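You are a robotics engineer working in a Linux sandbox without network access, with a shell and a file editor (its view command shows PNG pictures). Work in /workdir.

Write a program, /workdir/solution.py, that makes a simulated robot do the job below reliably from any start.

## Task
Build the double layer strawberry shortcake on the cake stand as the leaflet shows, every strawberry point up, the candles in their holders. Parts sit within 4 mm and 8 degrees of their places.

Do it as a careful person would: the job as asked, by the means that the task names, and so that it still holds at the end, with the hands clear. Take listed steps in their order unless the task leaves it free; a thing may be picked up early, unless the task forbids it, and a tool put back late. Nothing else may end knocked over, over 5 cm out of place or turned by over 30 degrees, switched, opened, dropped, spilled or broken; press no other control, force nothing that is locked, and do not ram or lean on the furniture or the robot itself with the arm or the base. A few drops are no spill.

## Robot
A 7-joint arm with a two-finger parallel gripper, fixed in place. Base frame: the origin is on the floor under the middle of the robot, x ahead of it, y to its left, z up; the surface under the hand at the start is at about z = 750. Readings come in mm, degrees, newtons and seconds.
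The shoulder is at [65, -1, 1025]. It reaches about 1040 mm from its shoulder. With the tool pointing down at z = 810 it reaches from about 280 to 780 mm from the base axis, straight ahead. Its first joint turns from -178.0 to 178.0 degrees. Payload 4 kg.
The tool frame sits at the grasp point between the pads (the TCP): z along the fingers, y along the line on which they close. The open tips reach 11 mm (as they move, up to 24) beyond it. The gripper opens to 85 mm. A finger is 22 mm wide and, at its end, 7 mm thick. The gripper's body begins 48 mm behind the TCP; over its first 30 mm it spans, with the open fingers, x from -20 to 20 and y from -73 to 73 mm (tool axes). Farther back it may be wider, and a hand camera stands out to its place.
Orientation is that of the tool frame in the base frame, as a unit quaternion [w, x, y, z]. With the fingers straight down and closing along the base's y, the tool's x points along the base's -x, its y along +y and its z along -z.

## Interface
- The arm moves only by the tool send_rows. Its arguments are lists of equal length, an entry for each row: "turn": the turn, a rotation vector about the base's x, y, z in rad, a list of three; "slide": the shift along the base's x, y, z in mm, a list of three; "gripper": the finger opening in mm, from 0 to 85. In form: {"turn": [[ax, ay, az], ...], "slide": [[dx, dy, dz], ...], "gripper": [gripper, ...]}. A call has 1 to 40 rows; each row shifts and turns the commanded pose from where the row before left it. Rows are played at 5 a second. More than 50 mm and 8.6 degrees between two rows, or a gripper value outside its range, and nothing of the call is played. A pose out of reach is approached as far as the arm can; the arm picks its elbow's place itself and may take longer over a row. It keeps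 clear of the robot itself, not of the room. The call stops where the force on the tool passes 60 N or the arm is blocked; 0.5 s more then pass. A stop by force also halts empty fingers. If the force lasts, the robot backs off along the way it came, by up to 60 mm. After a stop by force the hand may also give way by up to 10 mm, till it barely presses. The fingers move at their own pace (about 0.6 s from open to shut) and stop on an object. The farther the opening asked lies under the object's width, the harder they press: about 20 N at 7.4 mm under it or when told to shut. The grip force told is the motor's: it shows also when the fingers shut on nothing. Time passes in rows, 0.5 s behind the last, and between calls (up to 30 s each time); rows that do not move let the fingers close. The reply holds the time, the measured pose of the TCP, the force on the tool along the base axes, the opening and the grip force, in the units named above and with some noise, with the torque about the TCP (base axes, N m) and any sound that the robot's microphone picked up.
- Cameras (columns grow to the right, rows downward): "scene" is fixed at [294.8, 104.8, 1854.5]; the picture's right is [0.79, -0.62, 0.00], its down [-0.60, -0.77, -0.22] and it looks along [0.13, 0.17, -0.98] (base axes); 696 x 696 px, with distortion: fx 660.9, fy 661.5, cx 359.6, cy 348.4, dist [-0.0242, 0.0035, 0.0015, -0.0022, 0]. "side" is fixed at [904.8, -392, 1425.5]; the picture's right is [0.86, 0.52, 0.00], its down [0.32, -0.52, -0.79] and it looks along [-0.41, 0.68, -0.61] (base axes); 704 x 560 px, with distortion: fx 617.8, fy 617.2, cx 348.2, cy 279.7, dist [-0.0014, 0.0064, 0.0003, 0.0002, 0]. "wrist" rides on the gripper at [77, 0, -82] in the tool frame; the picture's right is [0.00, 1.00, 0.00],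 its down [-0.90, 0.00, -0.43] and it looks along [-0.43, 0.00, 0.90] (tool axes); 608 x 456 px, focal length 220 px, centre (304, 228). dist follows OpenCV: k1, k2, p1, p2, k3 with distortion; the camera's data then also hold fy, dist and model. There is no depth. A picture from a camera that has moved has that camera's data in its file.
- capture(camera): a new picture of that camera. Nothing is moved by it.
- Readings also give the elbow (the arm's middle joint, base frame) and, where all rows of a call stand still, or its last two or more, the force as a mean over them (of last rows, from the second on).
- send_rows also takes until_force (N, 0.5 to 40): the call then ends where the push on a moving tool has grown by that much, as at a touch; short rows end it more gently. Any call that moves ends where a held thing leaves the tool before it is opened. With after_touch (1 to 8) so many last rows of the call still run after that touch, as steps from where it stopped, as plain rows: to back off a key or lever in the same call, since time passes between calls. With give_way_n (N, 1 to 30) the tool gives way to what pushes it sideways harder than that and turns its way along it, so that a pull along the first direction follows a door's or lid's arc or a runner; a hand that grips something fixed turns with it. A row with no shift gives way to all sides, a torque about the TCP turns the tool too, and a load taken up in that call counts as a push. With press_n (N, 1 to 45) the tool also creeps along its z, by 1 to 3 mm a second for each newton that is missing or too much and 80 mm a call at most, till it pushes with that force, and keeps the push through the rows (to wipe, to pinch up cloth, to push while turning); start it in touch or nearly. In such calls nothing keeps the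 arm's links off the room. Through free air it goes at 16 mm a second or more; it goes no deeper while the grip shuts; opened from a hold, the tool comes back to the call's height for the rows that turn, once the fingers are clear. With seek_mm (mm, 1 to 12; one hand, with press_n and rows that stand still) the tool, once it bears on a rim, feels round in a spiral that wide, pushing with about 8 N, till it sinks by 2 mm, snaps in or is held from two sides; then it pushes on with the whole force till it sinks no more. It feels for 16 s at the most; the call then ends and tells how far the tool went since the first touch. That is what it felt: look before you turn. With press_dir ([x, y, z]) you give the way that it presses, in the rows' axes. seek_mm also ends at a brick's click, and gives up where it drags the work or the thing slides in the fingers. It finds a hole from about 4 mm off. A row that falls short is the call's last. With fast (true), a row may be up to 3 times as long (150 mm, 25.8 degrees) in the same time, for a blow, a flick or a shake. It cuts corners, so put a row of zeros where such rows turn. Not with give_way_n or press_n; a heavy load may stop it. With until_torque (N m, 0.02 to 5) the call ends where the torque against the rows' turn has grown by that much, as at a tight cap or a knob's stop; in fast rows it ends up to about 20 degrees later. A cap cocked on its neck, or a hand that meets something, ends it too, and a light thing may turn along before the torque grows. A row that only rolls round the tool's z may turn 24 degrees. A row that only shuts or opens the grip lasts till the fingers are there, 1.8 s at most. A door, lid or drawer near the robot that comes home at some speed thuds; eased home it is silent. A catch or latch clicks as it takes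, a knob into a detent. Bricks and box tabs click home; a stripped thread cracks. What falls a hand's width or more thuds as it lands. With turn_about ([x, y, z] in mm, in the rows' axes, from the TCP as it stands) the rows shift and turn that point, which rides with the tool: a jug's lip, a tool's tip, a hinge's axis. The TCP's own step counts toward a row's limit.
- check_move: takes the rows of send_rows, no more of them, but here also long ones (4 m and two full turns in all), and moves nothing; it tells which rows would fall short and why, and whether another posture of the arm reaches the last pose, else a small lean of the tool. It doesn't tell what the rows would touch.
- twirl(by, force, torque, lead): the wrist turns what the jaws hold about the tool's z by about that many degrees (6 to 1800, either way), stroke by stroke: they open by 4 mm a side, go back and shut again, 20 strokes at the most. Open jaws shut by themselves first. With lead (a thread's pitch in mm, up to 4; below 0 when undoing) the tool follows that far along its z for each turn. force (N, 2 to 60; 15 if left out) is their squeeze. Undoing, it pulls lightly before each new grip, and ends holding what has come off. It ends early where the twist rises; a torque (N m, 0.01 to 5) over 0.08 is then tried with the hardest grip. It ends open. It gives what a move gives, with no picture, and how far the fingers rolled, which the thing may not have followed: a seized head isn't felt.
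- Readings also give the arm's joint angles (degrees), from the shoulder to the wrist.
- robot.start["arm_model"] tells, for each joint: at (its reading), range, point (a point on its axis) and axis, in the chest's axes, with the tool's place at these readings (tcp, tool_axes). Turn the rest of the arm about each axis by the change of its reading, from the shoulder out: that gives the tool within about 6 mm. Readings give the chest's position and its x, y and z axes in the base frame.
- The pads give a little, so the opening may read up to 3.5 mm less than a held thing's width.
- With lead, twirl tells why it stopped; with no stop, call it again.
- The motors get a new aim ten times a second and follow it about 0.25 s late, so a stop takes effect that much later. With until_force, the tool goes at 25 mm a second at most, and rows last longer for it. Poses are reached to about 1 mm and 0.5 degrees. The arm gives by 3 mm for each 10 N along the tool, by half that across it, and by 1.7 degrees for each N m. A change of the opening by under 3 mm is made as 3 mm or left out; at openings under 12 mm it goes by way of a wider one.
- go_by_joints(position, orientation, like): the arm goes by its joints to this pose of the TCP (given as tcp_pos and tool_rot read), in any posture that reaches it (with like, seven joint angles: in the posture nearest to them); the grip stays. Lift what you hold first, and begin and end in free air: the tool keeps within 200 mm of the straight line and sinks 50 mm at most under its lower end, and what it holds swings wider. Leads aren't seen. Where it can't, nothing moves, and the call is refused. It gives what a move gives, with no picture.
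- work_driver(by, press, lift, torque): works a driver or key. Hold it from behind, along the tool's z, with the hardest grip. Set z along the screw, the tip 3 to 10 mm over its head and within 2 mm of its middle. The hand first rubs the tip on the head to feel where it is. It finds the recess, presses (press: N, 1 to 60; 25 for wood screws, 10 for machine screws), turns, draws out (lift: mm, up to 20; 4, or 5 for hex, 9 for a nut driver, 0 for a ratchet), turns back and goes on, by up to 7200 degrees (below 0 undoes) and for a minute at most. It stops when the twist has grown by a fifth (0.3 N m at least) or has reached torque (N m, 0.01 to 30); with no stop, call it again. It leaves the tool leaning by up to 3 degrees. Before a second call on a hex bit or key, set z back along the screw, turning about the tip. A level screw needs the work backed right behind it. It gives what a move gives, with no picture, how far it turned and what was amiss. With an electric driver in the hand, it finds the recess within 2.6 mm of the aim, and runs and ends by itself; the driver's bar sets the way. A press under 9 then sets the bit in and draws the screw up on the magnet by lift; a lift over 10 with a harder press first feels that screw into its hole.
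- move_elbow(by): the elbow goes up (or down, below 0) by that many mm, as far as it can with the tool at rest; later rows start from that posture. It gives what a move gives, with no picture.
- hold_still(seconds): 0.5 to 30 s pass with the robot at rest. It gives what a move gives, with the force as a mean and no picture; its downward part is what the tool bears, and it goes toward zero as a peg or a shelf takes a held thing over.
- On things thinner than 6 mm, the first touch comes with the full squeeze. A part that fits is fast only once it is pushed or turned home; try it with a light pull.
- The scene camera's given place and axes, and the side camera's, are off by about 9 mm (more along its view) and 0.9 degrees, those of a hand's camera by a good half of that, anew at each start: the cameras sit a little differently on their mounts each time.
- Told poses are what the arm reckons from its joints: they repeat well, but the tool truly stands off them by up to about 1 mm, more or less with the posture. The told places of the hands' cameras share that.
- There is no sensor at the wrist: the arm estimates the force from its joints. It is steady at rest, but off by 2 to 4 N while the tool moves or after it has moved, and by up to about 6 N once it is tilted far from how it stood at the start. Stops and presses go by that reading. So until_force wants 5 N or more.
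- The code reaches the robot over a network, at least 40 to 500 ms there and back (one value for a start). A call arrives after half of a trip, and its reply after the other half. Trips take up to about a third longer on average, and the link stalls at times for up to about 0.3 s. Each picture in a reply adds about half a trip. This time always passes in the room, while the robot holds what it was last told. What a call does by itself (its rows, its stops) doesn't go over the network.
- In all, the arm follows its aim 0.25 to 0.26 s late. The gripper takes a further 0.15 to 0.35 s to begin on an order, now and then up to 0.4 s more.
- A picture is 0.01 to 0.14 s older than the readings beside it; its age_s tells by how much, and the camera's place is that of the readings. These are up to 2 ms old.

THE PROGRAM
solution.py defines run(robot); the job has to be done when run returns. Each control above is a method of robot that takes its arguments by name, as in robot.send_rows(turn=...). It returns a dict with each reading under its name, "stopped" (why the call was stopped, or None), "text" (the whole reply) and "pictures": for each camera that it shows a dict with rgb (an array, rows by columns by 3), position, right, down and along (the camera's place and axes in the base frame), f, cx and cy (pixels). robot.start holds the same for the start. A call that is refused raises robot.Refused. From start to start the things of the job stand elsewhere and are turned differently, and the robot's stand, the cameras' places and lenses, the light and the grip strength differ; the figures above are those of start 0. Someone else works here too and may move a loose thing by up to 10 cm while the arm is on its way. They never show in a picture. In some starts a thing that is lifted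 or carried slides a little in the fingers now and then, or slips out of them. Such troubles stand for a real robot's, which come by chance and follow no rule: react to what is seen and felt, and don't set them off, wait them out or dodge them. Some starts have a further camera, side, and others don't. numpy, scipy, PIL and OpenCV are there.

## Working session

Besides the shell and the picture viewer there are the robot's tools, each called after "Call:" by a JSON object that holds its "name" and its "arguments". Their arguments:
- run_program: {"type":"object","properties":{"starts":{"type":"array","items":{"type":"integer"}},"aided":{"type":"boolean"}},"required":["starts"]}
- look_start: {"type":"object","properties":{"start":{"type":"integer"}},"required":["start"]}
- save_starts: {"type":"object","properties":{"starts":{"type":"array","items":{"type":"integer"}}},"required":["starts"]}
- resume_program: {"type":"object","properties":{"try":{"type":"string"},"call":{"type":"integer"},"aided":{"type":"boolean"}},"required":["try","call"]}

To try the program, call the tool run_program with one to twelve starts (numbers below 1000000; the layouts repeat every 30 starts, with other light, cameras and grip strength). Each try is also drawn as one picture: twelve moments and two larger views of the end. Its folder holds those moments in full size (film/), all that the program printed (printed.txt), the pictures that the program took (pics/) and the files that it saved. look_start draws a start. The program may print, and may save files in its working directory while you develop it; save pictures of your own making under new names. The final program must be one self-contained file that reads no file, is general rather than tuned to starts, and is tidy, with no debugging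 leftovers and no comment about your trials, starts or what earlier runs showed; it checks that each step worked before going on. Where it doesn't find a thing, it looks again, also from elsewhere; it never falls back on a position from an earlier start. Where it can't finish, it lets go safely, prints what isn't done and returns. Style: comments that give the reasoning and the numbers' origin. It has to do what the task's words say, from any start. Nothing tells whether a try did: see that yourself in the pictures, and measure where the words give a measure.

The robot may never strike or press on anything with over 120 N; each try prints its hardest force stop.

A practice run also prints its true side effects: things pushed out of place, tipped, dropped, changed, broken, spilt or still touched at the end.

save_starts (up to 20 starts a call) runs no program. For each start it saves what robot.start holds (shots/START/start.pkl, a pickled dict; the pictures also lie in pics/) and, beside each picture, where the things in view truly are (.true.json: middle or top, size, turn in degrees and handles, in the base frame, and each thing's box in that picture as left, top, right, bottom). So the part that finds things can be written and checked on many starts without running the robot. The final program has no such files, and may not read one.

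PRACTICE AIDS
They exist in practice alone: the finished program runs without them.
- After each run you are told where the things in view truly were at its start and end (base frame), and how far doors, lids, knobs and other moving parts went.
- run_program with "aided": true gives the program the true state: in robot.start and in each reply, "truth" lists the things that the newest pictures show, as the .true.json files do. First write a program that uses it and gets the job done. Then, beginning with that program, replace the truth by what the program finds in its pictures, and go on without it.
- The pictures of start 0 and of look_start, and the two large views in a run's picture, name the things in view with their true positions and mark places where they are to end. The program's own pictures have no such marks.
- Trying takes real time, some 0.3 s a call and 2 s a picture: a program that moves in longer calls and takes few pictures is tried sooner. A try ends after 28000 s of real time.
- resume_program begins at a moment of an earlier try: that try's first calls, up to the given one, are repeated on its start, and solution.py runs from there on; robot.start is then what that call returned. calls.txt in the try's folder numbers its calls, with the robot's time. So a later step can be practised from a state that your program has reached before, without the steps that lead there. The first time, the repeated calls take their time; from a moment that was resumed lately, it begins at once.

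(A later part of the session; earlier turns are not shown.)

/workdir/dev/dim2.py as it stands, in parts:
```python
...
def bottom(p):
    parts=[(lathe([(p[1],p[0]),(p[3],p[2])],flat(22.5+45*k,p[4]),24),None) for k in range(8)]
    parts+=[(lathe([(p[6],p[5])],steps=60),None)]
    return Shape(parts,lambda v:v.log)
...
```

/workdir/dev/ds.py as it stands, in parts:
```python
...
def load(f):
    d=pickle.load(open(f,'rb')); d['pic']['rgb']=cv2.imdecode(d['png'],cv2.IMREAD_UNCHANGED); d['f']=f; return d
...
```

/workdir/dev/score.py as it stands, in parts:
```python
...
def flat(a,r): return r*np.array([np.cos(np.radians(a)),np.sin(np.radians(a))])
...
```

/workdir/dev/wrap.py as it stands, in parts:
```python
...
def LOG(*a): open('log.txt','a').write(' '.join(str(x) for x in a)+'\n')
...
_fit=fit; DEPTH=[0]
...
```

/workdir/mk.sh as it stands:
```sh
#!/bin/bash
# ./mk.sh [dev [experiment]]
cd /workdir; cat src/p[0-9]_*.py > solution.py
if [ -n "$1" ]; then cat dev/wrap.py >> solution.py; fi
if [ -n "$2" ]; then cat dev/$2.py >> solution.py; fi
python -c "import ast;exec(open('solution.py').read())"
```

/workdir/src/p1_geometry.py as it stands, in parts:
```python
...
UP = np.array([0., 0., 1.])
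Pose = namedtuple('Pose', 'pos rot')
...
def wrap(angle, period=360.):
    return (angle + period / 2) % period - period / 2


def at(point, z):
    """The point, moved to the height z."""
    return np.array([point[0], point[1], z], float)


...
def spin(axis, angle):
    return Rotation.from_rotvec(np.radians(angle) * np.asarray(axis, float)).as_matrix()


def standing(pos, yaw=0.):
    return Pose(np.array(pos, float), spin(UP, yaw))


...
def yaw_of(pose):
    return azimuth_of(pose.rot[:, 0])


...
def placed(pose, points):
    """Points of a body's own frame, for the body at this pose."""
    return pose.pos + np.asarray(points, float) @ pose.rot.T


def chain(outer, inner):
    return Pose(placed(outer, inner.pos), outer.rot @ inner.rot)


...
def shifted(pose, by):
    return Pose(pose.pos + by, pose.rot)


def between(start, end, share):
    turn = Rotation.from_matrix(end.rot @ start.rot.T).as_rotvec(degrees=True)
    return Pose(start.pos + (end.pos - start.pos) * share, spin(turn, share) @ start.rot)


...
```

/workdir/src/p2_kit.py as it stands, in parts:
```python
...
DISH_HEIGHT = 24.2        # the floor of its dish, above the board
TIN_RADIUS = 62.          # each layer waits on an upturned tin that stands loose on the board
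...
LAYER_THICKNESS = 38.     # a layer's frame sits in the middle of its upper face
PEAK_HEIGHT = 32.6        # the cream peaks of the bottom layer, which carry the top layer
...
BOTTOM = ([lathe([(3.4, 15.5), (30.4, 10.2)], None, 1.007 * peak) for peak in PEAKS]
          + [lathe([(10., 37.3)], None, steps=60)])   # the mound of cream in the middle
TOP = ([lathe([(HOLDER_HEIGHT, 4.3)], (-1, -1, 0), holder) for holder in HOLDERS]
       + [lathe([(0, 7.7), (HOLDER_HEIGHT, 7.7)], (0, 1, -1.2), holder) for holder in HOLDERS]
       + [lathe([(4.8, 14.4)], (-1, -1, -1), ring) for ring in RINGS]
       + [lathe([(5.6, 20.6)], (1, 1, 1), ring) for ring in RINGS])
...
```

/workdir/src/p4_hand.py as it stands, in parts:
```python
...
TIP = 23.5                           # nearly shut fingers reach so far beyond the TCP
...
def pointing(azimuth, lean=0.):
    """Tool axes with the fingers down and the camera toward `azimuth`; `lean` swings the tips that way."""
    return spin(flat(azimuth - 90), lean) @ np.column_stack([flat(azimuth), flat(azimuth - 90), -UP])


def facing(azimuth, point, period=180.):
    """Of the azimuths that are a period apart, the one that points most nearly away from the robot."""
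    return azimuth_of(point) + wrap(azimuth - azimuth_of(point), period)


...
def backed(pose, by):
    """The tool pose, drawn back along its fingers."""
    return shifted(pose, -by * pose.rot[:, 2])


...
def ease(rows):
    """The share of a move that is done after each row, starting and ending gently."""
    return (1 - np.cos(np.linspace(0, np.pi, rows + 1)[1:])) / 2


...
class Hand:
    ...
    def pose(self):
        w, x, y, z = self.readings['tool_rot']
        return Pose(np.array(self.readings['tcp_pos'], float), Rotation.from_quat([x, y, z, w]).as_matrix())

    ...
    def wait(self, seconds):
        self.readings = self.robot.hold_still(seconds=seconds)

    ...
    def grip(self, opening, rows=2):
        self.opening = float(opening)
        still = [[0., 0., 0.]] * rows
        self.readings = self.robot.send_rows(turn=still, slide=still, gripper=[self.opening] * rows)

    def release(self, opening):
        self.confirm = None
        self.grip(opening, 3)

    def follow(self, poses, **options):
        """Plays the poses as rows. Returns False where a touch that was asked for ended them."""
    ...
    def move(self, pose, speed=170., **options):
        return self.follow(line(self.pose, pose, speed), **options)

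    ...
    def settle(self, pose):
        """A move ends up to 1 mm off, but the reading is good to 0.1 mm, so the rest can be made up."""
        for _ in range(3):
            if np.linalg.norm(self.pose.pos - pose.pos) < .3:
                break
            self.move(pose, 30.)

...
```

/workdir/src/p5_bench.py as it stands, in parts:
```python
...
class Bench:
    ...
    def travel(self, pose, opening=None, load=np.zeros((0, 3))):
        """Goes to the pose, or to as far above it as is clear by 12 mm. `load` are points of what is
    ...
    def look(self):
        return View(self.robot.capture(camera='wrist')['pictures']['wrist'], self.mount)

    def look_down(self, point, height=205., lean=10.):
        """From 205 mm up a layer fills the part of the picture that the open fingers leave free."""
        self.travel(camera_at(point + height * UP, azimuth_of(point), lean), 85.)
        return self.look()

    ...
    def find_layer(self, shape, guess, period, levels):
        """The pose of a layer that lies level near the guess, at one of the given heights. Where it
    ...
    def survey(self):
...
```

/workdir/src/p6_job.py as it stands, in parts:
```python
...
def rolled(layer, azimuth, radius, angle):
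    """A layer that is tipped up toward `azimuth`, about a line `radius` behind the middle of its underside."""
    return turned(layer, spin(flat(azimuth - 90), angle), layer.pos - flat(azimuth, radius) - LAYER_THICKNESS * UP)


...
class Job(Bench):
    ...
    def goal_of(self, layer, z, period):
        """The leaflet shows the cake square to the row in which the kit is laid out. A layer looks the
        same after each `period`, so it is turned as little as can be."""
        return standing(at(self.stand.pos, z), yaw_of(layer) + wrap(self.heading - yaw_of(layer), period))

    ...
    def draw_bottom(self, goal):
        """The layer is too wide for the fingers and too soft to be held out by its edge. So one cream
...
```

```bash
cd /workdir; cat > dev/e9.py <<'E'
MODE='R'
def experiment(robot):
    try: exp2(robot)
    except Exception: LOG(traceback.format_exc())
def ramp(k,a,b): return (1-np.cos(np.pi*np.clip((k-a)/(b-a),0,1)))/2
def exp2(robot):
    job=Job(robot); hand=job.hand; job.survey(); job.draw_bottom(job.goal_of(job.bottom,job.board+DISH_HEIGHT+38,45))
    job.bottom=job.find_layer(BOTTOM,job.bottom,45,[job.board+DISH_HEIGHT+38])
    on_cake=job.bottom.pos[2]+PEAK_HEIGHT+LAYER_THICKNESS; levels=[on_cake,job.tins[1][2]+38,job.board+38]; home=job.top
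    for rep in range(3):
        job.top=job.find_layer(TOP,job.top,120,levels)
        back=job.top.pos[2]==on_cake
        goal=home if back else standing(at(job.bottom.pos,on_cake),yaw_of(job.goal_of(job.top,on_cake,120)))
        if MODE=='R':
            H=45.; azimuth=facing(yaw_of(job.top)+180,job.top.pos,120)-90; own=azimuth-yaw_of(job.top); rot=pointing(own+90,11)
            grasp=Pose(flat(own,26.5)+flat(own+90,2)+3.8*UP-TIP*rot[:,2],rot)
        else:
            H=48.; azimuth=facing(yaw_of(job.top)+90,job.top.pos,120); own=azimuth-yaw_of(job.top); rot=pointing(own,11)
            grasp=Pose(flat(own,28.5)+4.1*UP-TIP*rot[:,2],rot)
        job.travel(shifted(chain(job.top,grasp),25*UP),26.)
        job.top,_=_fit([job.look()],TOP,job.top,(0,1,5),(4,2)); start=job.top
        hand.move(chain(start,grasp),50.); hand.settle(chain(start,grasp))
        edge=83. if back else TIN_RADIUS+(start.pos-job.tins[1])@flat(azimuth); land=62. if back else 83.
        up=[chain(shifted(rolled(start,azimuth,edge,H*s),(min(1,4*s)+10*max(0,3*s-2)**2)*UP),grasp) for s in ease(10)]
        az2=azimuth+wrap(yaw_of(goal)-yaw_of(start))
        down=[chain(shifted(rolled(goal,az2,land,H*(1-s)),(5-4.5*s)*UP),grasp) for s in np.append(0,ease(11))]
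        a,b=up[-1],down[0]; peak=max(a.pos[2],b.pos[2])+20; mid=[]
        for k in range(1,17):
            p=between(a,b,ramp(k,0,12) if back else ramp(k,3,15)); z=a.pos[2]+(peak-a.pos[2])*ramp(k,0,4 if back else 7)+(b.pos[2]-peak)*ramp(k,9 if back else 12,16)
            mid.append(Pose(at(p.pos,z),p.rot))
        order=np.interp(job.strength,(20,28),(10.7,11.6))
        hand.grip(order,1); t0=hand.readings['time']; o=f'{hand.width}/{hand.squeeze}'; hand.confirm=hand.holds
        try: hand.follow(up+mid+down[1:])
        except Dropped: o+=' DROPPED'
        o+=f" t{hand.readings['time']-t0:.1f} {hand.width}/{hand.squeeze} F{hand.readings['force']}"
        hand.release(26); hand.wait(1.5); hand.move(backed(hand.pose,30),60.); job.look()
        T=[t for t in PROXY.truth if 'top' in t['name']]
        if T: o+=f" err {(np.array(T[0]['centre'])-placed(goal,-12*UP))@spin(UP,az2)} yaw {wrap(T[0]['yaw']-yaw_of(goal),120):.0f} tilt {T[0]['tilt']} size {T[0]['size']}"
        LOG('CARRY',rep,f'S{job.strength} o{order:.1f}',o)
        job.top=goal if 'DROPPED' not in o else standing(at(hand.pose.pos,goal.pos[2]),yaw_of(goal))
E
./mk.sh dev e9
```

```text
(no output)
```

Call:
{"name": "run_program", "arguments": {"starts": [1,4,5,7,8,11,13,17], "aided": true}}

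```text
start 1: the program ran to its end; ended at 208 s after 81 calls; force stops 0; side effects: none; picture: runs/060_start1/film.png
truly, at the start (base frame, mm): cake stand middle [544.0, 365.0, 777.0], turned -45.0 degrees; bottom sponge layer middle [361.0, 585.0, 825.0], turned -35.0 degrees; top sponge layer middle [763.0, 181.0, 816.0], turned -35.0 degrees; hulled strawberry middle [295.0, 349.0, 777.0], turned -45.0 degrees; hulled strawberry middle [316.0, 421.0, 777.0], turned 2.0 degrees; hulled strawberry middle [241.0, 397.0, 777.0], turned 49.0 degrees; hulled strawberry middle [265.0, 472.0, 777.0], turned 96.0 degrees; hulled strawberry middle [194.0, 452.0, 777.0], turned 143.0 degrees; hulled strawberry middle [210.0, 519.0, 777.0], turned -170.0 degrees; hulled strawberry middle [145.0, 505.0, 777.0], turned -123.0 degrees; hulled strawberry middle [526.0, 114.0, 777.0], turned -76.0 degrees; hulled strawberry middle [596.0, 133.0, 777.0], turned -29.0 degrees; hulled strawberry middle [581.0, 67.0, 777.0], turned 18.0 degrees; hulled strawberry middle [646.0, 81.0, 777.0], turned 65.0 degrees; hulled strawberry middle [630.0, 14.0, 777.0], turned 112.0 degrees; hulled strawberry middle [701.0, 34.0, 777.0], turned 159.0 degrees
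truly, at the end (base frame, mm): cake stand middle [544.0, 365.0, 777.0], turned -45.0 degrees; bottom sponge layer middle [539.0, 363.0, 822.0], turned -37.0 degrees; top sponge layer middle [540.0, 363.0, 884.0], turned -52.0 degrees; hulled strawberry middle [295.0, 349.0, 777.0], turned -45.0 degrees; hulled strawberry middle [316.0, 421.0, 777.0], turned 2.0 degrees; hulled strawberry middle [241.0, 397.0, 777.0], turned 49.0 degrees; hulled strawberry middle [265.0, 472.0, 777.0], turned 96.0 degrees; hulled strawberry middle [194.0, 452.0, 777.0], turned 143.0 degrees; hulled strawberry middle [210.0, 519.0, 777.0], turned -170.0 degrees; hulled strawberry middle [145.0, 505.0, 777.0], turned -123.0 degrees; hulled strawberry middle [527.0, 114.0, 777.0], turned -76.0 degrees; hulled strawberry middle [596.0, 133.0, 777.0], turned -29.0 degrees; hulled strawberry middle [581.0, 67.0, 777.0], turned 18.0 degrees; hulled strawberry middle [646.0, 81.0, 777.0], turned 65.0 degrees; hulled strawberry middle [630.0, 14.0, 777.0], turned 112.0 degrees; hulled strawberry middle [701.0, 34.0, 777.0], turned 159.0 degrees

start 4: the program ran to its end; ended at 178 s after 63 calls; force stops 1, the hardest at 60 N; side effects: cake upper broken; cake upper is still touched; picture: runs/060_start4/film.png
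truly, at the start (base frame, mm): cake stand middle [547.0, 365.0, 777.0], turned -45.0 degrees; bottom sponge layer middle [363.0, 584.0, 825.0], turned -35.0 degrees; top sponge layer middle [767.0, 181.0, 816.0], turned -35.0 degrees; hulled strawberry middle [298.0, 349.0, 777.0], turned -45.0 degrees; hulled strawberry middle [319.0, 421.0, 777.0], turned 2.0 degrees; hulled strawberry middle [244.0, 397.0, 777.0], turned 49.0 degrees; hulled strawberry middle [268.0, 471.0, 777.0], turned 96.0 degrees; hulled strawberry middle [197.0, 451.0, 777.0], turned 143.0 degrees; hulled strawberry middle [212.0, 518.0, 777.0], turned -170.0 degrees; hulled strawberry middle [148.0, 504.0, 777.0], turned -123.0 degrees; hulled strawberry middle [530.0, 114.0, 777.0], turned -76.0 degrees; hulled strawberry middle [600.0, 133.0, 777.0], turned -29.0 degrees; hulled strawberry middle [585.0, 67.0, 777.0], turned 18.0 degrees; hulled strawberry middle [650.0, 81.0, 777.0], turned 65.0 degrees; hulled strawberry middle [633.0, 14.0, 777.0], turned 112.0 degrees; hulled strawberry middle [705.0, 34.0, 777.0], turned 159.0 degrees
truly, at the end (base frame, mm): cake stand middle [547.0, 365.0, 777.0], turned -45.0 degrees; bottom sponge layer middle [541.0, 362.0, 815.0], turned -39.0 degrees; top sponge layer middle [546.0, 362.0, 846.0], turned -52.0 degrees; hulled strawberry middle [298.0, 349.0, 777.0], turned -45.0 degrees; hulled strawberry middle [319.0, 421.0, 777.0], turned 2.0 degrees; hulled strawberry middle [244.0, 397.0, 777.0], turned 49.0 degrees; hulled strawberry middle [268.0, 471.0, 777.0], turned 96.0 degrees; hulled strawberry middle [197.0, 451.0, 777.0], turned 143.0 degrees; hulled strawberry middle [213.0, 518.0, 777.0], turned -170.0 degrees; hulled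 strawberry middle [148.0, 504.0, 777.0], turned -123.0 degrees; hulled strawberry middle [530.0, 114.0, 777.0], turned -76.0 degrees; hulled strawberry middle [600.0, 133.0, 777.0], turned -29.0 degrees; hulled strawberry middle [585.0, 67.0, 777.0], turned 18.0 degrees; hulled strawberry middle [650.0, 81.0, 777.0], turned 65.0 degrees; hulled strawberry middle [633.0, 14.0, 777.0], turned 112.0 degrees; hulled strawberry middle [705.0, 34.0, 777.0], turned 159.0 degrees

start 5: the program ran to its end; ended at 211 s after 79 calls; force stops 0; side effects: none; picture: runs/060_start5/film.png
truly, at the start (base frame, mm): cake stand middle [539.0, 379.0, 777.0], turned -45.0 degrees; bottom sponge layer middle [355.0, 598.0, 825.0], turned -35.0 degrees; top sponge layer middle [758.0, 195.0, 816.0], turned -35.0 degrees; hulled strawberry middle [289.0, 363.0, 777.0], turned -45.0 degrees; hulled strawberry middle [311.0, 435.0, 777.0], turned 2.0 degrees; hulled strawberry middle [236.0, 411.0, 777.0], turned 49.0 degrees; hulled strawberry middle [259.0, 485.0, 777.0], turned 96.0 degrees; hulled strawberry middle [188.0, 465.0, 777.0], turned 143.0 degrees; hulled strawberry middle [204.0, 532.0, 777.0], turned -170.0 degrees; hulled strawberry middle [139.0, 518.0, 777.0], turned -123.0 degrees; hulled strawberry middle [521.0, 128.0, 777.0], turned -76.0 degrees; hulled strawberry middle [591.0, 147.0, 777.0], turned -29.0 degrees; hulled strawberry middle [576.0, 81.0, 777.0], turned 18.0 degrees; hulled strawberry middle [641.0, 95.0, 777.0], turned 65.0 degrees; hulled strawberry middle [625.0, 28.0, 777.0], turned 112.0 degrees; hulled strawberry middle [696.0, 48.0, 777.0], turned 159.0 degrees
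truly, at the end (base frame, mm): cake stand middle [539.0, 379.0, 777.0], turned -45.0 degrees; bottom sponge layer middle [533.0, 377.0, 822.0], turned -37.0 degrees; top sponge layer middle [533.0, 378.0, 884.0], turned -52.0 degrees; hulled strawberry middle [289.0, 363.0, 777.0], turned -45.0 degrees; hulled strawberry middle [311.0, 435.0, 777.0], turned 2.0 degrees; hulled strawberry middle [236.0, 411.0, 777.0], turned 49.0 degrees; hulled strawberry middle [259.0, 485.0, 777.0], turned 96.0 degrees; hulled strawberry middle [188.0, 465.0, 777.0], turned 143.0 degrees; hulled strawberry middle [204.0, 532.0, 777.0], turned -170.0 degrees; hulled strawberry middle [140.0, 518.0, 777.0], turned -123.0 degrees; hulled strawberry middle [521.0, 128.0, 777.0], turned -76.0 degrees; hulled strawberry middle [591.0, 147.0, 777.0], turned -29.0 degrees; hulled strawberry middle [576.0, 81.0, 777.0], turned 18.0 degrees; hulled strawberry middle [641.0, 95.0, 777.0], turned 65.0 degrees; hulled strawberry middle [625.0, 28.0, 777.0], turned 112.0 degrees; hulled strawberry middle [696.0, 48.0, 777.0], turned 159.0 degrees

start 7: the program ran to its end; ended at 221 s after 84 calls; force stops 0; side effects: none; picture: runs/060_start7/film.png
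truly, at the start (base frame, mm): cake stand middle [570.0, 347.0, 777.0], turned -45.0 degrees; bottom sponge layer middle [387.0, 567.0, 825.0], turned -35.0 degrees; top sponge layer middle [788.0, 163.0, 816.0], turned -35.0 degrees; hulled strawberry middle [320.0, 332.0, 777.0], turned -45.0 degrees; hulled strawberry middle [342.0, 404.0, 777.0], turned 2.0 degrees; hulled strawberry middle [267.0, 380.0, 777.0], turned 49.0 degrees; hulled strawberry middle [290.0, 455.0, 777.0], turned 96.0 degrees; hulled strawberry middle [219.0, 435.0, 777.0], turned 143.0 degrees; hulled strawberry middle [236.0, 502.0, 777.0], turned -170.0 degrees; hulled strawberry middle [171.0, 488.0, 777.0], turned -123.0 degrees; hulled strawberry middle [552.0, 97.0, 777.0], turned -76.0 degrees; hulled strawberry middle [622.0, 115.0, 777.0], turned -29.0 degrees; hulled strawberry middle [606.0, 49.0, 777.0], turned 18.0 degrees; hulled strawberry middle [671.0, 63.0, 777.0], turned 65.0 degrees; hulled strawberry middle [655.0, -4.0, 777.0], turned 112.0 degrees; hulled strawberry middle [726.0, 16.0, 777.0], turned 159.0 degrees
truly, at the end (base frame, mm): cake stand middle [507.0, 346.0, 777.0], turned -45.0 degrees; bottom sponge layer middle [510.0, 348.0, 821.0], turned -50.0 degrees; top sponge layer middle [513.0, 349.0, 883.0], turned -53.0 degrees; hulled strawberry middle [320.0, 332.0, 777.0], turned -45.0 degrees; hulled strawberry middle [342.0, 404.0, 777.0], turned 2.0 degrees; hulled strawberry middle [267.0, 380.0, 777.0], turned 49.0 degrees; hulled strawberry middle [290.0, 455.0, 777.0], turned 96.0 degrees; hulled strawberry middle [219.0, 435.0, 777.0], turned 143.0 degrees; hulled strawberry middle [236.0, 502.0, 777.0], turned -170.0 degrees; hulled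 strawberry middle [171.0, 488.0, 777.0], turned -123.0 degrees; hulled strawberry middle [552.0, 97.0, 777.0], turned -76.0 degrees; hulled strawberry middle [622.0, 115.0, 777.0], turned -29.0 degrees; hulled strawberry middle [606.0, 49.0, 777.0], turned 18.0 degrees; hulled strawberry middle [671.0, 63.0, 777.0], turned 65.0 degrees; hulled strawberry middle [655.0, -4.0, 777.0], turned 112.0 degrees; hulled strawberry middle [726.0, 16.0, 777.0], turned 159.0 degrees

start 8: the program ran to its end; ended at 210 s after 83 calls; force stops 0; side effects: none; picture: runs/060_start8/film.png
truly, at the start (base frame, mm): cake stand middle [535.0, 376.0, 777.0], turned -45.0 degrees; bottom sponge layer middle [351.0, 595.0, 825.0], turned -35.0 degrees; top sponge layer middle [755.0, 192.0, 816.0], turned -35.0 degrees; hulled strawberry middle [286.0, 359.0, 777.0], turned -45.0 degrees; hulled strawberry middle [307.0, 431.0, 777.0], turned 2.0 degrees; hulled strawberry middle [232.0, 407.0, 777.0], turned 49.0 degrees; hulled strawberry middle [255.0, 482.0, 777.0], turned 96.0 degrees; hulled strawberry middle [184.0, 461.0, 777.0], turned 143.0 degrees; hulled strawberry middle [200.0, 528.0, 777.0], turned -170.0 degrees; hulled strawberry middle [135.0, 514.0, 777.0], turned -123.0 degrees; hulled strawberry middle [518.0, 125.0, 777.0], turned -76.0 degrees; hulled strawberry middle [588.0, 144.0, 777.0], turned -29.0 degrees; hulled strawberry middle [573.0, 78.0, 777.0], turned 18.0 degrees; hulled strawberry middle [638.0, 92.0, 777.0], turned 65.0 degrees; hulled strawberry middle [622.0, 25.0, 777.0], turned 112.0 degrees; hulled strawberry middle [693.0, 46.0, 777.0], turned 159.0 degrees
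truly, at the end (base frame, mm): cake stand middle [535.0, 376.0, 777.0], turned -45.0 degrees; bottom sponge layer middle [529.0, 373.0, 821.0], turned -40.0 degrees; top sponge layer middle [532.0, 374.0, 883.0], turned -53.0 degrees; hulled strawberry middle [286.0, 359.0, 777.0], turned -45.0 degrees; hulled strawberry middle [307.0, 431.0, 777.0], turned 2.0 degrees; hulled strawberry middle [232.0, 407.0, 777.0], turned 49.0 degrees; hulled strawberry middle [255.0, 482.0, 777.0], turned 96.0 degrees; hulled strawberry middle [184.0, 461.0, 777.0], turned 143.0 degrees; hulled strawberry middle [200.0, 528.0, 777.0], turned -170.0 degrees; hulled strawberry middle [135.0, 514.0, 777.0], turned -123.0 degrees; hulled strawberry middle [518.0, 125.0, 777.0], turned -76.0 degrees; hulled strawberry middle [588.0, 144.0, 777.0], turned -29.0 degrees; hulled strawberry middle [573.0, 78.0, 777.0], turned 18.0 degrees; hulled strawberry middle [638.0, 92.0, 777.0], turned 65.0 degrees; hulled strawberry middle [622.0, 25.0, 777.0], turned 112.0 degrees; hulled strawberry middle [693.0, 46.0, 777.0], turned 159.0 degrees

start 11: the program ran to its end; ended at 181 s after 63 calls; force stops 0; side effects: cake upper broken; picture: runs/060_start11/film.png
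truly, at the start (base frame, mm): cake stand middle [547.0, 365.0, 777.0], turned -45.0 degrees; bottom sponge layer middle [363.0, 584.0, 825.0], turned -35.0 degrees; top sponge layer middle [767.0, 181.0, 816.0], turned -35.0 degrees; hulled strawberry middle [298.0, 349.0, 777.0], turned -45.0 degrees; hulled strawberry middle [319.0, 421.0, 777.0], turned 2.0 degrees; hulled strawberry middle [244.0, 397.0, 777.0], turned 49.0 degrees; hulled strawberry middle [268.0, 471.0, 777.0], turned 96.0 degrees; hulled strawberry middle [197.0, 451.0, 777.0], turned 143.0 degrees; hulled strawberry middle [212.0, 518.0, 777.0], turned -170.0 degrees; hulled strawberry middle [148.0, 504.0, 777.0], turned -123.0 degrees; hulled strawberry middle [530.0, 114.0, 777.0], turned -76.0 degrees; hulled strawberry middle [600.0, 133.0, 777.0], turned -29.0 degrees; hulled strawberry middle [585.0, 67.0, 777.0], turned 18.0 degrees; hulled strawberry middle [650.0, 81.0, 777.0], turned 65.0 degrees; hulled strawberry middle [633.0, 14.0, 777.0], turned 112.0 degrees; hulled strawberry middle [705.0, 34.0, 777.0], turned 159.0 degrees
truly, at the end (base frame, mm): cake stand middle [547.0, 365.0, 777.0], turned -45.0 degrees; bottom sponge layer middle [544.0, 364.0, 821.0], turned -42.0 degrees; top sponge layer middle [748.0, 212.0, 816.0], turned -31.0 degrees; hulled strawberry middle [298.0, 349.0, 777.0], turned -45.0 degrees; hulled strawberry middle [319.0, 421.0, 777.0], turned 2.0 degrees; hulled strawberry middle [244.0, 397.0, 777.0], turned 49.0 degrees; hulled strawberry middle [268.0, 471.0, 777.0], turned 96.0 degrees; hulled strawberry middle [197.0, 451.0, 777.0], turned 143.0 degrees; hulled strawberry middle [213.0, 518.0, 777.0], turned -170.0 degrees; hulled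 strawberry middle [148.0, 504.0, 777.0], turned -123.0 degrees; hulled strawberry middle [530.0, 114.0, 777.0], turned -76.0 degrees; hulled strawberry middle [600.0, 133.0, 777.0], turned -29.0 degrees; hulled strawberry middle [585.0, 67.0, 777.0], turned 18.0 degrees; hulled strawberry middle [650.0, 81.0, 777.0], turned 65.0 degrees; hulled strawberry middle [633.0, 14.0, 777.0], turned 112.0 degrees; hulled strawberry middle [705.0, 34.0, 777.0], turned 159.0 degrees

start 13: the program ran to its end; ended at 234 s after 86 calls; force stops 0; side effects: none; picture: runs/060_start13/film.png
truly, at the start (base frame, mm): cake stand middle [547.0, 365.0, 777.0], turned -45.0 degrees; bottom sponge layer middle [363.0, 584.0, 825.0], turned -35.0 degrees; top sponge layer middle [767.0, 181.0, 816.0], turned -35.0 degrees; hulled strawberry middle [298.0, 349.0, 777.0], turned -45.0 degrees; hulled strawberry middle [319.0, 421.0, 777.0], turned 2.0 degrees; hulled strawberry middle [244.0, 397.0, 777.0], turned 49.0 degrees; hulled strawberry middle [268.0, 471.0, 777.0], turned 96.0 degrees; hulled strawberry middle [196.0, 451.0, 777.0], turned 143.0 degrees; hulled strawberry middle [212.0, 518.0, 777.0], turned -170.0 degrees; hulled strawberry middle [148.0, 504.0, 777.0], turned -123.0 degrees; hulled strawberry middle [530.0, 114.0, 777.0], turned -76.0 degrees; hulled strawberry middle [600.0, 133.0, 777.0], turned -29.0 degrees; hulled strawberry middle [585.0, 67.0, 777.0], turned 18.0 degrees; hulled strawberry middle [650.0, 81.0, 777.0], turned 65.0 degrees; hulled strawberry middle [633.0, 14.0, 777.0], turned 112.0 degrees; hulled strawberry middle [705.0, 34.0, 777.0], turned 159.0 degrees
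truly, at the end (base frame, mm): cake stand middle [547.0, 365.0, 777.0], turned -45.0 degrees; bottom sponge layer middle [540.0, 362.0, 821.0], turned -40.0 degrees; top sponge layer middle [543.0, 362.0, 883.0], turned -53.0 degrees; hulled strawberry middle [298.0, 349.0, 777.0], turned -45.0 degrees; hulled strawberry middle [319.0, 421.0, 777.0], turned 2.0 degrees; hulled strawberry middle [244.0, 397.0, 777.0], turned 49.0 degrees; hulled strawberry middle [268.0, 471.0, 777.0], turned 96.0 degrees; hulled strawberry middle [197.0, 451.0, 777.0], turned 143.0 degrees; hulled strawberry middle [213.0, 518.0, 777.0], turned -170.0 degrees; hulled strawberry middle [148.0, 504.0, 777.0], turned -123.0 degrees; hulled strawberry middle [530.0, 114.0, 777.0], turned -76.0 degrees; hulled strawberry middle [600.0, 133.0, 777.0], turned -29.0 degrees; hulled strawberry middle [585.0, 67.0, 777.0], turned 18.0 degrees; hulled strawberry middle [650.0, 81.0, 777.0], turned 65.0 degrees; hulled strawberry middle [633.0, 14.0, 777.0], turned 112.0 degrees; hulled strawberry middle [705.0, 34.0, 777.0], turned 159.0 degrees

start 17: the program ran to its end; ended at 194 s after 76 calls; force stops 0; side effects: cake upper broken; picture: runs/060_start17/film.png
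truly, at the start (base frame, mm): cake stand middle [547.0, 365.0, 777.0], turned -45.0 degrees; bottom sponge layer middle [363.0, 584.0, 825.0], turned -35.0 degrees; top sponge layer middle [767.0, 181.0, 816.0], turned -35.0 degrees; hulled strawberry middle [298.0, 349.0, 777.0], turned -45.0 degrees; hulled strawberry middle [319.0, 421.0, 777.0], turned 2.0 degrees; hulled strawberry middle [244.0, 397.0, 777.0], turned 49.0 degrees; hulled strawberry middle [268.0, 471.0, 777.0], turned 96.0 degrees; hulled strawberry middle [197.0, 451.0, 777.0], turned 143.0 degrees; hulled strawberry middle [212.0, 518.0, 777.0], turned -170.0 degrees; hulled strawberry middle [148.0, 504.0, 777.0], turned -123.0 degrees; hulled strawberry middle [530.0, 114.0, 777.0], turned -76.0 degrees; hulled strawberry middle [600.0, 133.0, 777.0], turned -29.0 degrees; hulled strawberry middle [585.0, 67.0, 777.0], turned 18.0 degrees; hulled strawberry middle [650.0, 81.0, 777.0], turned 65.0 degrees; hulled strawberry middle [633.0, 14.0, 777.0], turned 112.0 degrees; hulled strawberry middle [705.0, 34.0, 777.0], turned 159.0 degrees
truly, at the end (base frame, mm): cake stand middle [547.0, 365.0, 777.0], turned -45.0 degrees; bottom sponge layer middle [543.0, 365.0, 821.0], turned -42.0 degrees; top sponge layer middle [539.0, 359.0, 883.0], turned -59.0 degrees; hulled strawberry middle [298.0, 349.0, 777.0], turned -45.0 degrees; hulled strawberry middle [319.0, 421.0, 777.0], turned 2.0 degrees; hulled strawberry middle [244.0, 397.0, 777.0], turned 49.0 degrees; hulled strawberry middle [268.0, 471.0, 777.0], turned 96.0 degrees; hulled strawberry middle [197.0, 451.0, 777.0], turned 143.0 degrees; hulled strawberry middle [213.0, 518.0, 777.0], turned -170.0 degrees; hulled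 strawberry middle [148.0, 504.0, 777.0], turned -123.0 degrees; hulled strawberry middle [530.0, 114.0, 777.0], turned -76.0 degrees; hulled strawberry middle [600.0, 133.0, 777.0], turned -29.0 degrees; hulled strawberry middle [585.0, 67.0, 777.0], turned 18.0 degrees; hulled strawberry middle [650.0, 81.0, 777.0], turned 65.0 degrees; hulled strawberry middle [633.0, 14.0, 777.0], turned 112.0 degrees; hulled strawberry middle [705.0, 34.0, 777.0], turned 159.0 degrees
```

```bash
cd /workdir; cat > dev/car.sh <<'E'
for d in runs/$1_*; do echo "== $d"; grep -E "CARRY|STOP exp2|Trouble|Error" $d/log.txt | sed -E 's/  STOP exp2 stopped in//; s/the held thing.*\]/left/' | cut -c1-170; done
E
bash dev/car.sh 060
```

```text
== runs/060_start1
CARRY 0 S25.5 o11.3 14.4/10.3 t8.4 13.2/5.3 F[1.0, -1.3, 4.3] err [-0.9  4.3  1.1] yaw -7 tilt 0 size [195.0, 195.0, 53.0]
CARRY 1 S25.5 o11.3 14.4/10.3 t8.7 12.7/4.4 F[-0.6, -1.0, 1.4] err [-2.4  4.3 -0.1] yaw -6 tilt 0 size [195.0, 195.0, 53.0]
CARRY 2 S25.5 o11.3 14.4/10.6 t8.4 12.7/5.1 F[2.5, -1.0, 2.0] err [0.  4.1 1.1] yaw -7 tilt 0 size [195.0, 195.0, 53.0]
== runs/060_start11
 row 16: left 12.1 0.0
CARRY 0 S33.0 o11.6 14.1/18.6 DROPPED t5.3 12.1/0.0 F[-1.4, -0.4, 3.6] err [200.1 157.  -67.4] yaw 14 tilt 0 size [195.0, 195.0, 53.0]
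    raise Trouble('a sponge layer was not found lying level')
<run_path>.Trouble: a sponge layer was not found lying level
== runs/060_start13
 row 10: left 12.5 6.6
CARRY 0 S33.0 o11.6 14.1/14.0 t11.9 12.5/6.3 F[-0.3, -0.3, 2.2] err [-0.3  3.7  1.2] yaw -8 tilt 0 size [195.0, 195.0, 53.0]
CARRY 1 S33.0 o11.6 14.4/14.5 t9.0 12.2/5.1 F[-0.8, 0.5, -0.7] err [-1.4  5.8  1. ] yaw -7 tilt 0 size [195.0, 195.0, 53.0]
 row 9: left 12.5 6.2
CARRY 2 S33.0 o11.6 14.4/14.1 t11.1 12.2/5.7 F[-0.9, 3.8, 1.1] err [0.7 3.5 1.2] yaw -8 tilt 0 size [195.0, 195.0, 53.0]
== runs/060_start17
 row 36: left 12.4 4.4
CARRY 0 S32.7 o11.6 14.0/18.4 t10.2 12.4/4.6 F[-0.6, 1.6, 3.4] err [ 0.1  4.1 -0.4] yaw -7 tilt 0 size [195.0, 195.0, 53.0]
 row 13: left 11.2 0.1
CARRY 1 S32.7 o11.6 14.0/18.4 DROPPED t4.7 11.2/0.1 F[-1.6, -1.0, 0.1] err [-257.1 -129.8   66.4] yaw -24 tilt 0 size [195.0, 195.0, 53.0]
    raise Trouble('a sponge layer was not found lying level')
<run_path>.Trouble: a sponge layer was not found lying level
== runs/060_start4
 row 37: left 11.9 34.9
CARRY 0 S28.2 o11.6 14.0/15.5 DROPPED t10.5 11.2/0.0 F[0.0, 0.0, 0.8] err [-1.7  2.  -3.7] yaw -8 tilt 0 size [195.0, 195.0, 53.0]
 row 7: the force on the tool passed its limit at  [547.4, 331.0, 885.6] 25.2 1.0
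    raise Trouble(f'the arm was stopped ({stopped})')
<run_path>.Trouble: the arm was stopped (stopped in row 7: the force on the tool passed its limit at 60 N (the readings are from after the stop); the commanded pose is no
== runs/060_start5
CARRY 0 S17.0 o10.7 14.4/10.9 t8.5 12.3/4.9 F[-3.0, -0.1, 1.9] err [-0.5  3.5  1.5] yaw -7 tilt 0 size [195.0, 195.0, 53.0]
CARRY 1 S17.0 o10.7 14.4/10.8 t8.9 12.3/4.6 F[1.2, 1.3, 2.7] err [-2.2  4.2  0.3] yaw -6 tilt 0 size [195.0, 195.0, 53.0]
CARRY 2 S17.0 o10.7 14.4/8.9 t8.5 12.9/4.6 F[-1.6, -0.4, 2.9] err [-1.7  2.8  1.5] yaw -7 tilt 0 size [195.0, 195.0, 53.0]
== runs/060_start7
 row 38: left 12.0 5.9
CARRY 0 S30.2 o11.6 14.4/13.1 t10.4 12.0/4.9 F[-0.1, 0.7, 4.1] err [-0.1  4.8 -0.2] yaw -7 tilt 0 size [195.0, 195.0, 53.0]
CARRY 1 S30.2 o11.6 14.1/17.3 t8.6 12.0/5.0 F[0.5, -1.2, 3.0] err [ 0.7  3.2 -0.4] yaw -7 tilt 0 size [195.0, 195.0, 53.0]
CARRY 2 S30.2 o11.6 14.4/12.7 t8.5 12.0/6.3 F[-2.0, 1.7, 1.1] err [-0.3  3.8 -0.2] yaw -8 tilt 0 size [195.0, 195.0, 53.0]
== runs/060_start8
CARRY 0 S31.5 o11.6 14.3/10.4 t8.4 12.7/4.8 F[-0.4, 0.9, 3.8] err [-1.3  3.7  0.2] yaw -7 tilt 0 size [195.0, 195.0, 53.0]
CARRY 1 S31.5 o11.6 14.3/11.3 t8.7 12.4/5.0 F[-2.1, 1.3, 0.9] err [-1.8  3.6  0. ] yaw -6 tilt 0 size [195.0, 195.0, 53.0]
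 row 10: left 12.4 5.8
CARRY 2 S31.5 o11.6 14.3/14.1 t10.6 11.9/4.8 F[-0.6, 1.5, 4.5] err [-1.3  3.7  0.2] yaw -8 tilt 0 size [195.0, 195.0, 53.0]
```

```bash
cd /workdir; ls runs/057_start8/*.pkl | tail -32 | head -8; ls runs/056_start8/*.pkl | sed -n 11,16p; python - <<'E'
import pickle,glob,cv2,numpy as np
ims=[]
for r in ('057_start8','056_start8'):
    f=sorted(glob.glob(f'/workdir/runs/{r}/*_see.pkl'))[0]
    d=pickle.load(open(f,'rb')); im=cv2.imdecode(d['png'],1)
    ims.append(cv2.resize(im[60:456,70:540],None,fx=1.5,fy=1.5,interpolation=cv2.INTER_CUBIC))
cv2.imwrite('view/m.png',np.hstack(ims))
E
```

```text
runs/057_start8/010_find_layer.pkl
runs/057_start8/011_find_layer.pkl
runs/057_start8/012_exp2.pkl
runs/057_start8/013_see.pkl
runs/057_start8/014_see.pkl
runs/057_start8/015_see.pkl
runs/057_start8/016_see.pkl
runs/057_start8/017_see.pkl
runs/056_start8/011_find_layer.pkl
runs/056_start8/012_exp2.pkl
runs/056_start8/013_see.pkl
runs/056_start8/014_see.pkl
runs/056_start8/015_see.pkl
runs/056_start8/016_see.pkl
```

View /workdir/view/m.png

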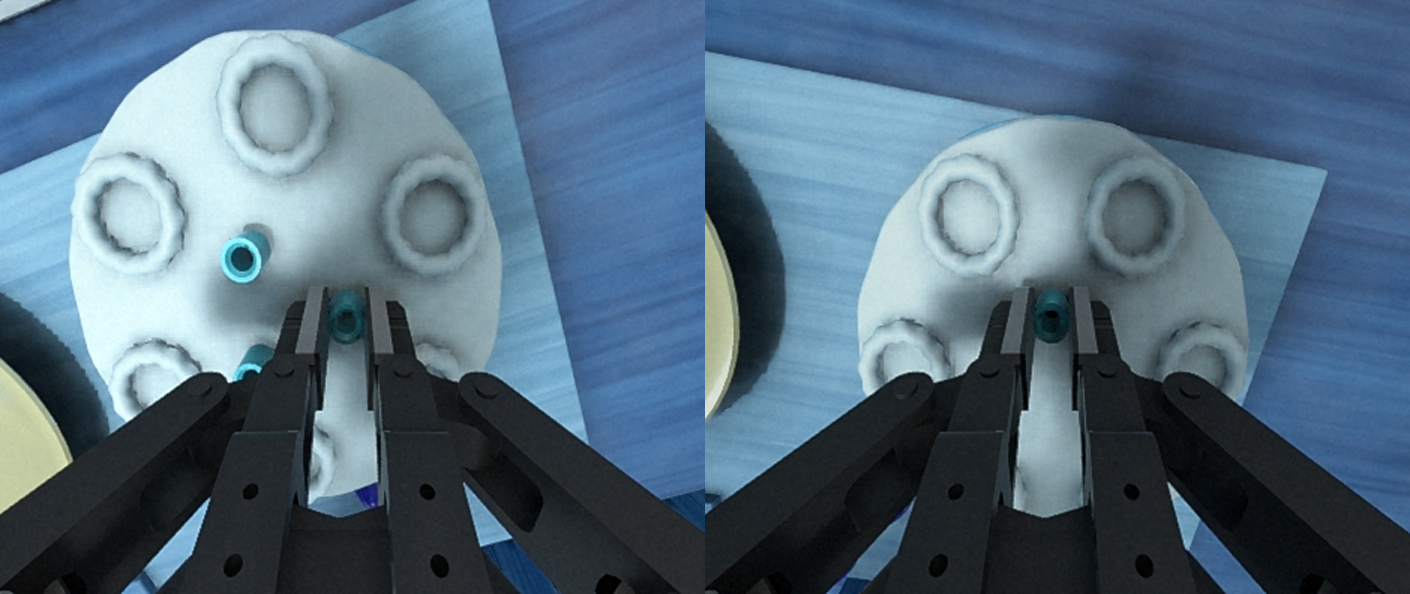

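```bash
cd /workdir; sed -i "s/^MODE='R'/MODE='T'/" dev/e9.py; python - <<'E'
s=open('/workdir/dev/e9.py').read()
s=s.replace("(10.7,11.6)","(10.6,11.5)")
s=s.replace("        hand.release(26); hand.wait(1.5); hand.move(backed(hand.pose,30),60.); job.look()","        hand.release(26); hand.wait(1.5); hand.move(backed(hand.pose,30),60.); job.look_down(hand.pose.pos,120.)")
s=s.replace("        job.top=goal if","        if 'DROPPED' in o: break\n        job.top=goal if")
open('/workdir/dev/e9.py','w').write(s)
E
./mk.sh dev e9
```

```text
(no output)
```

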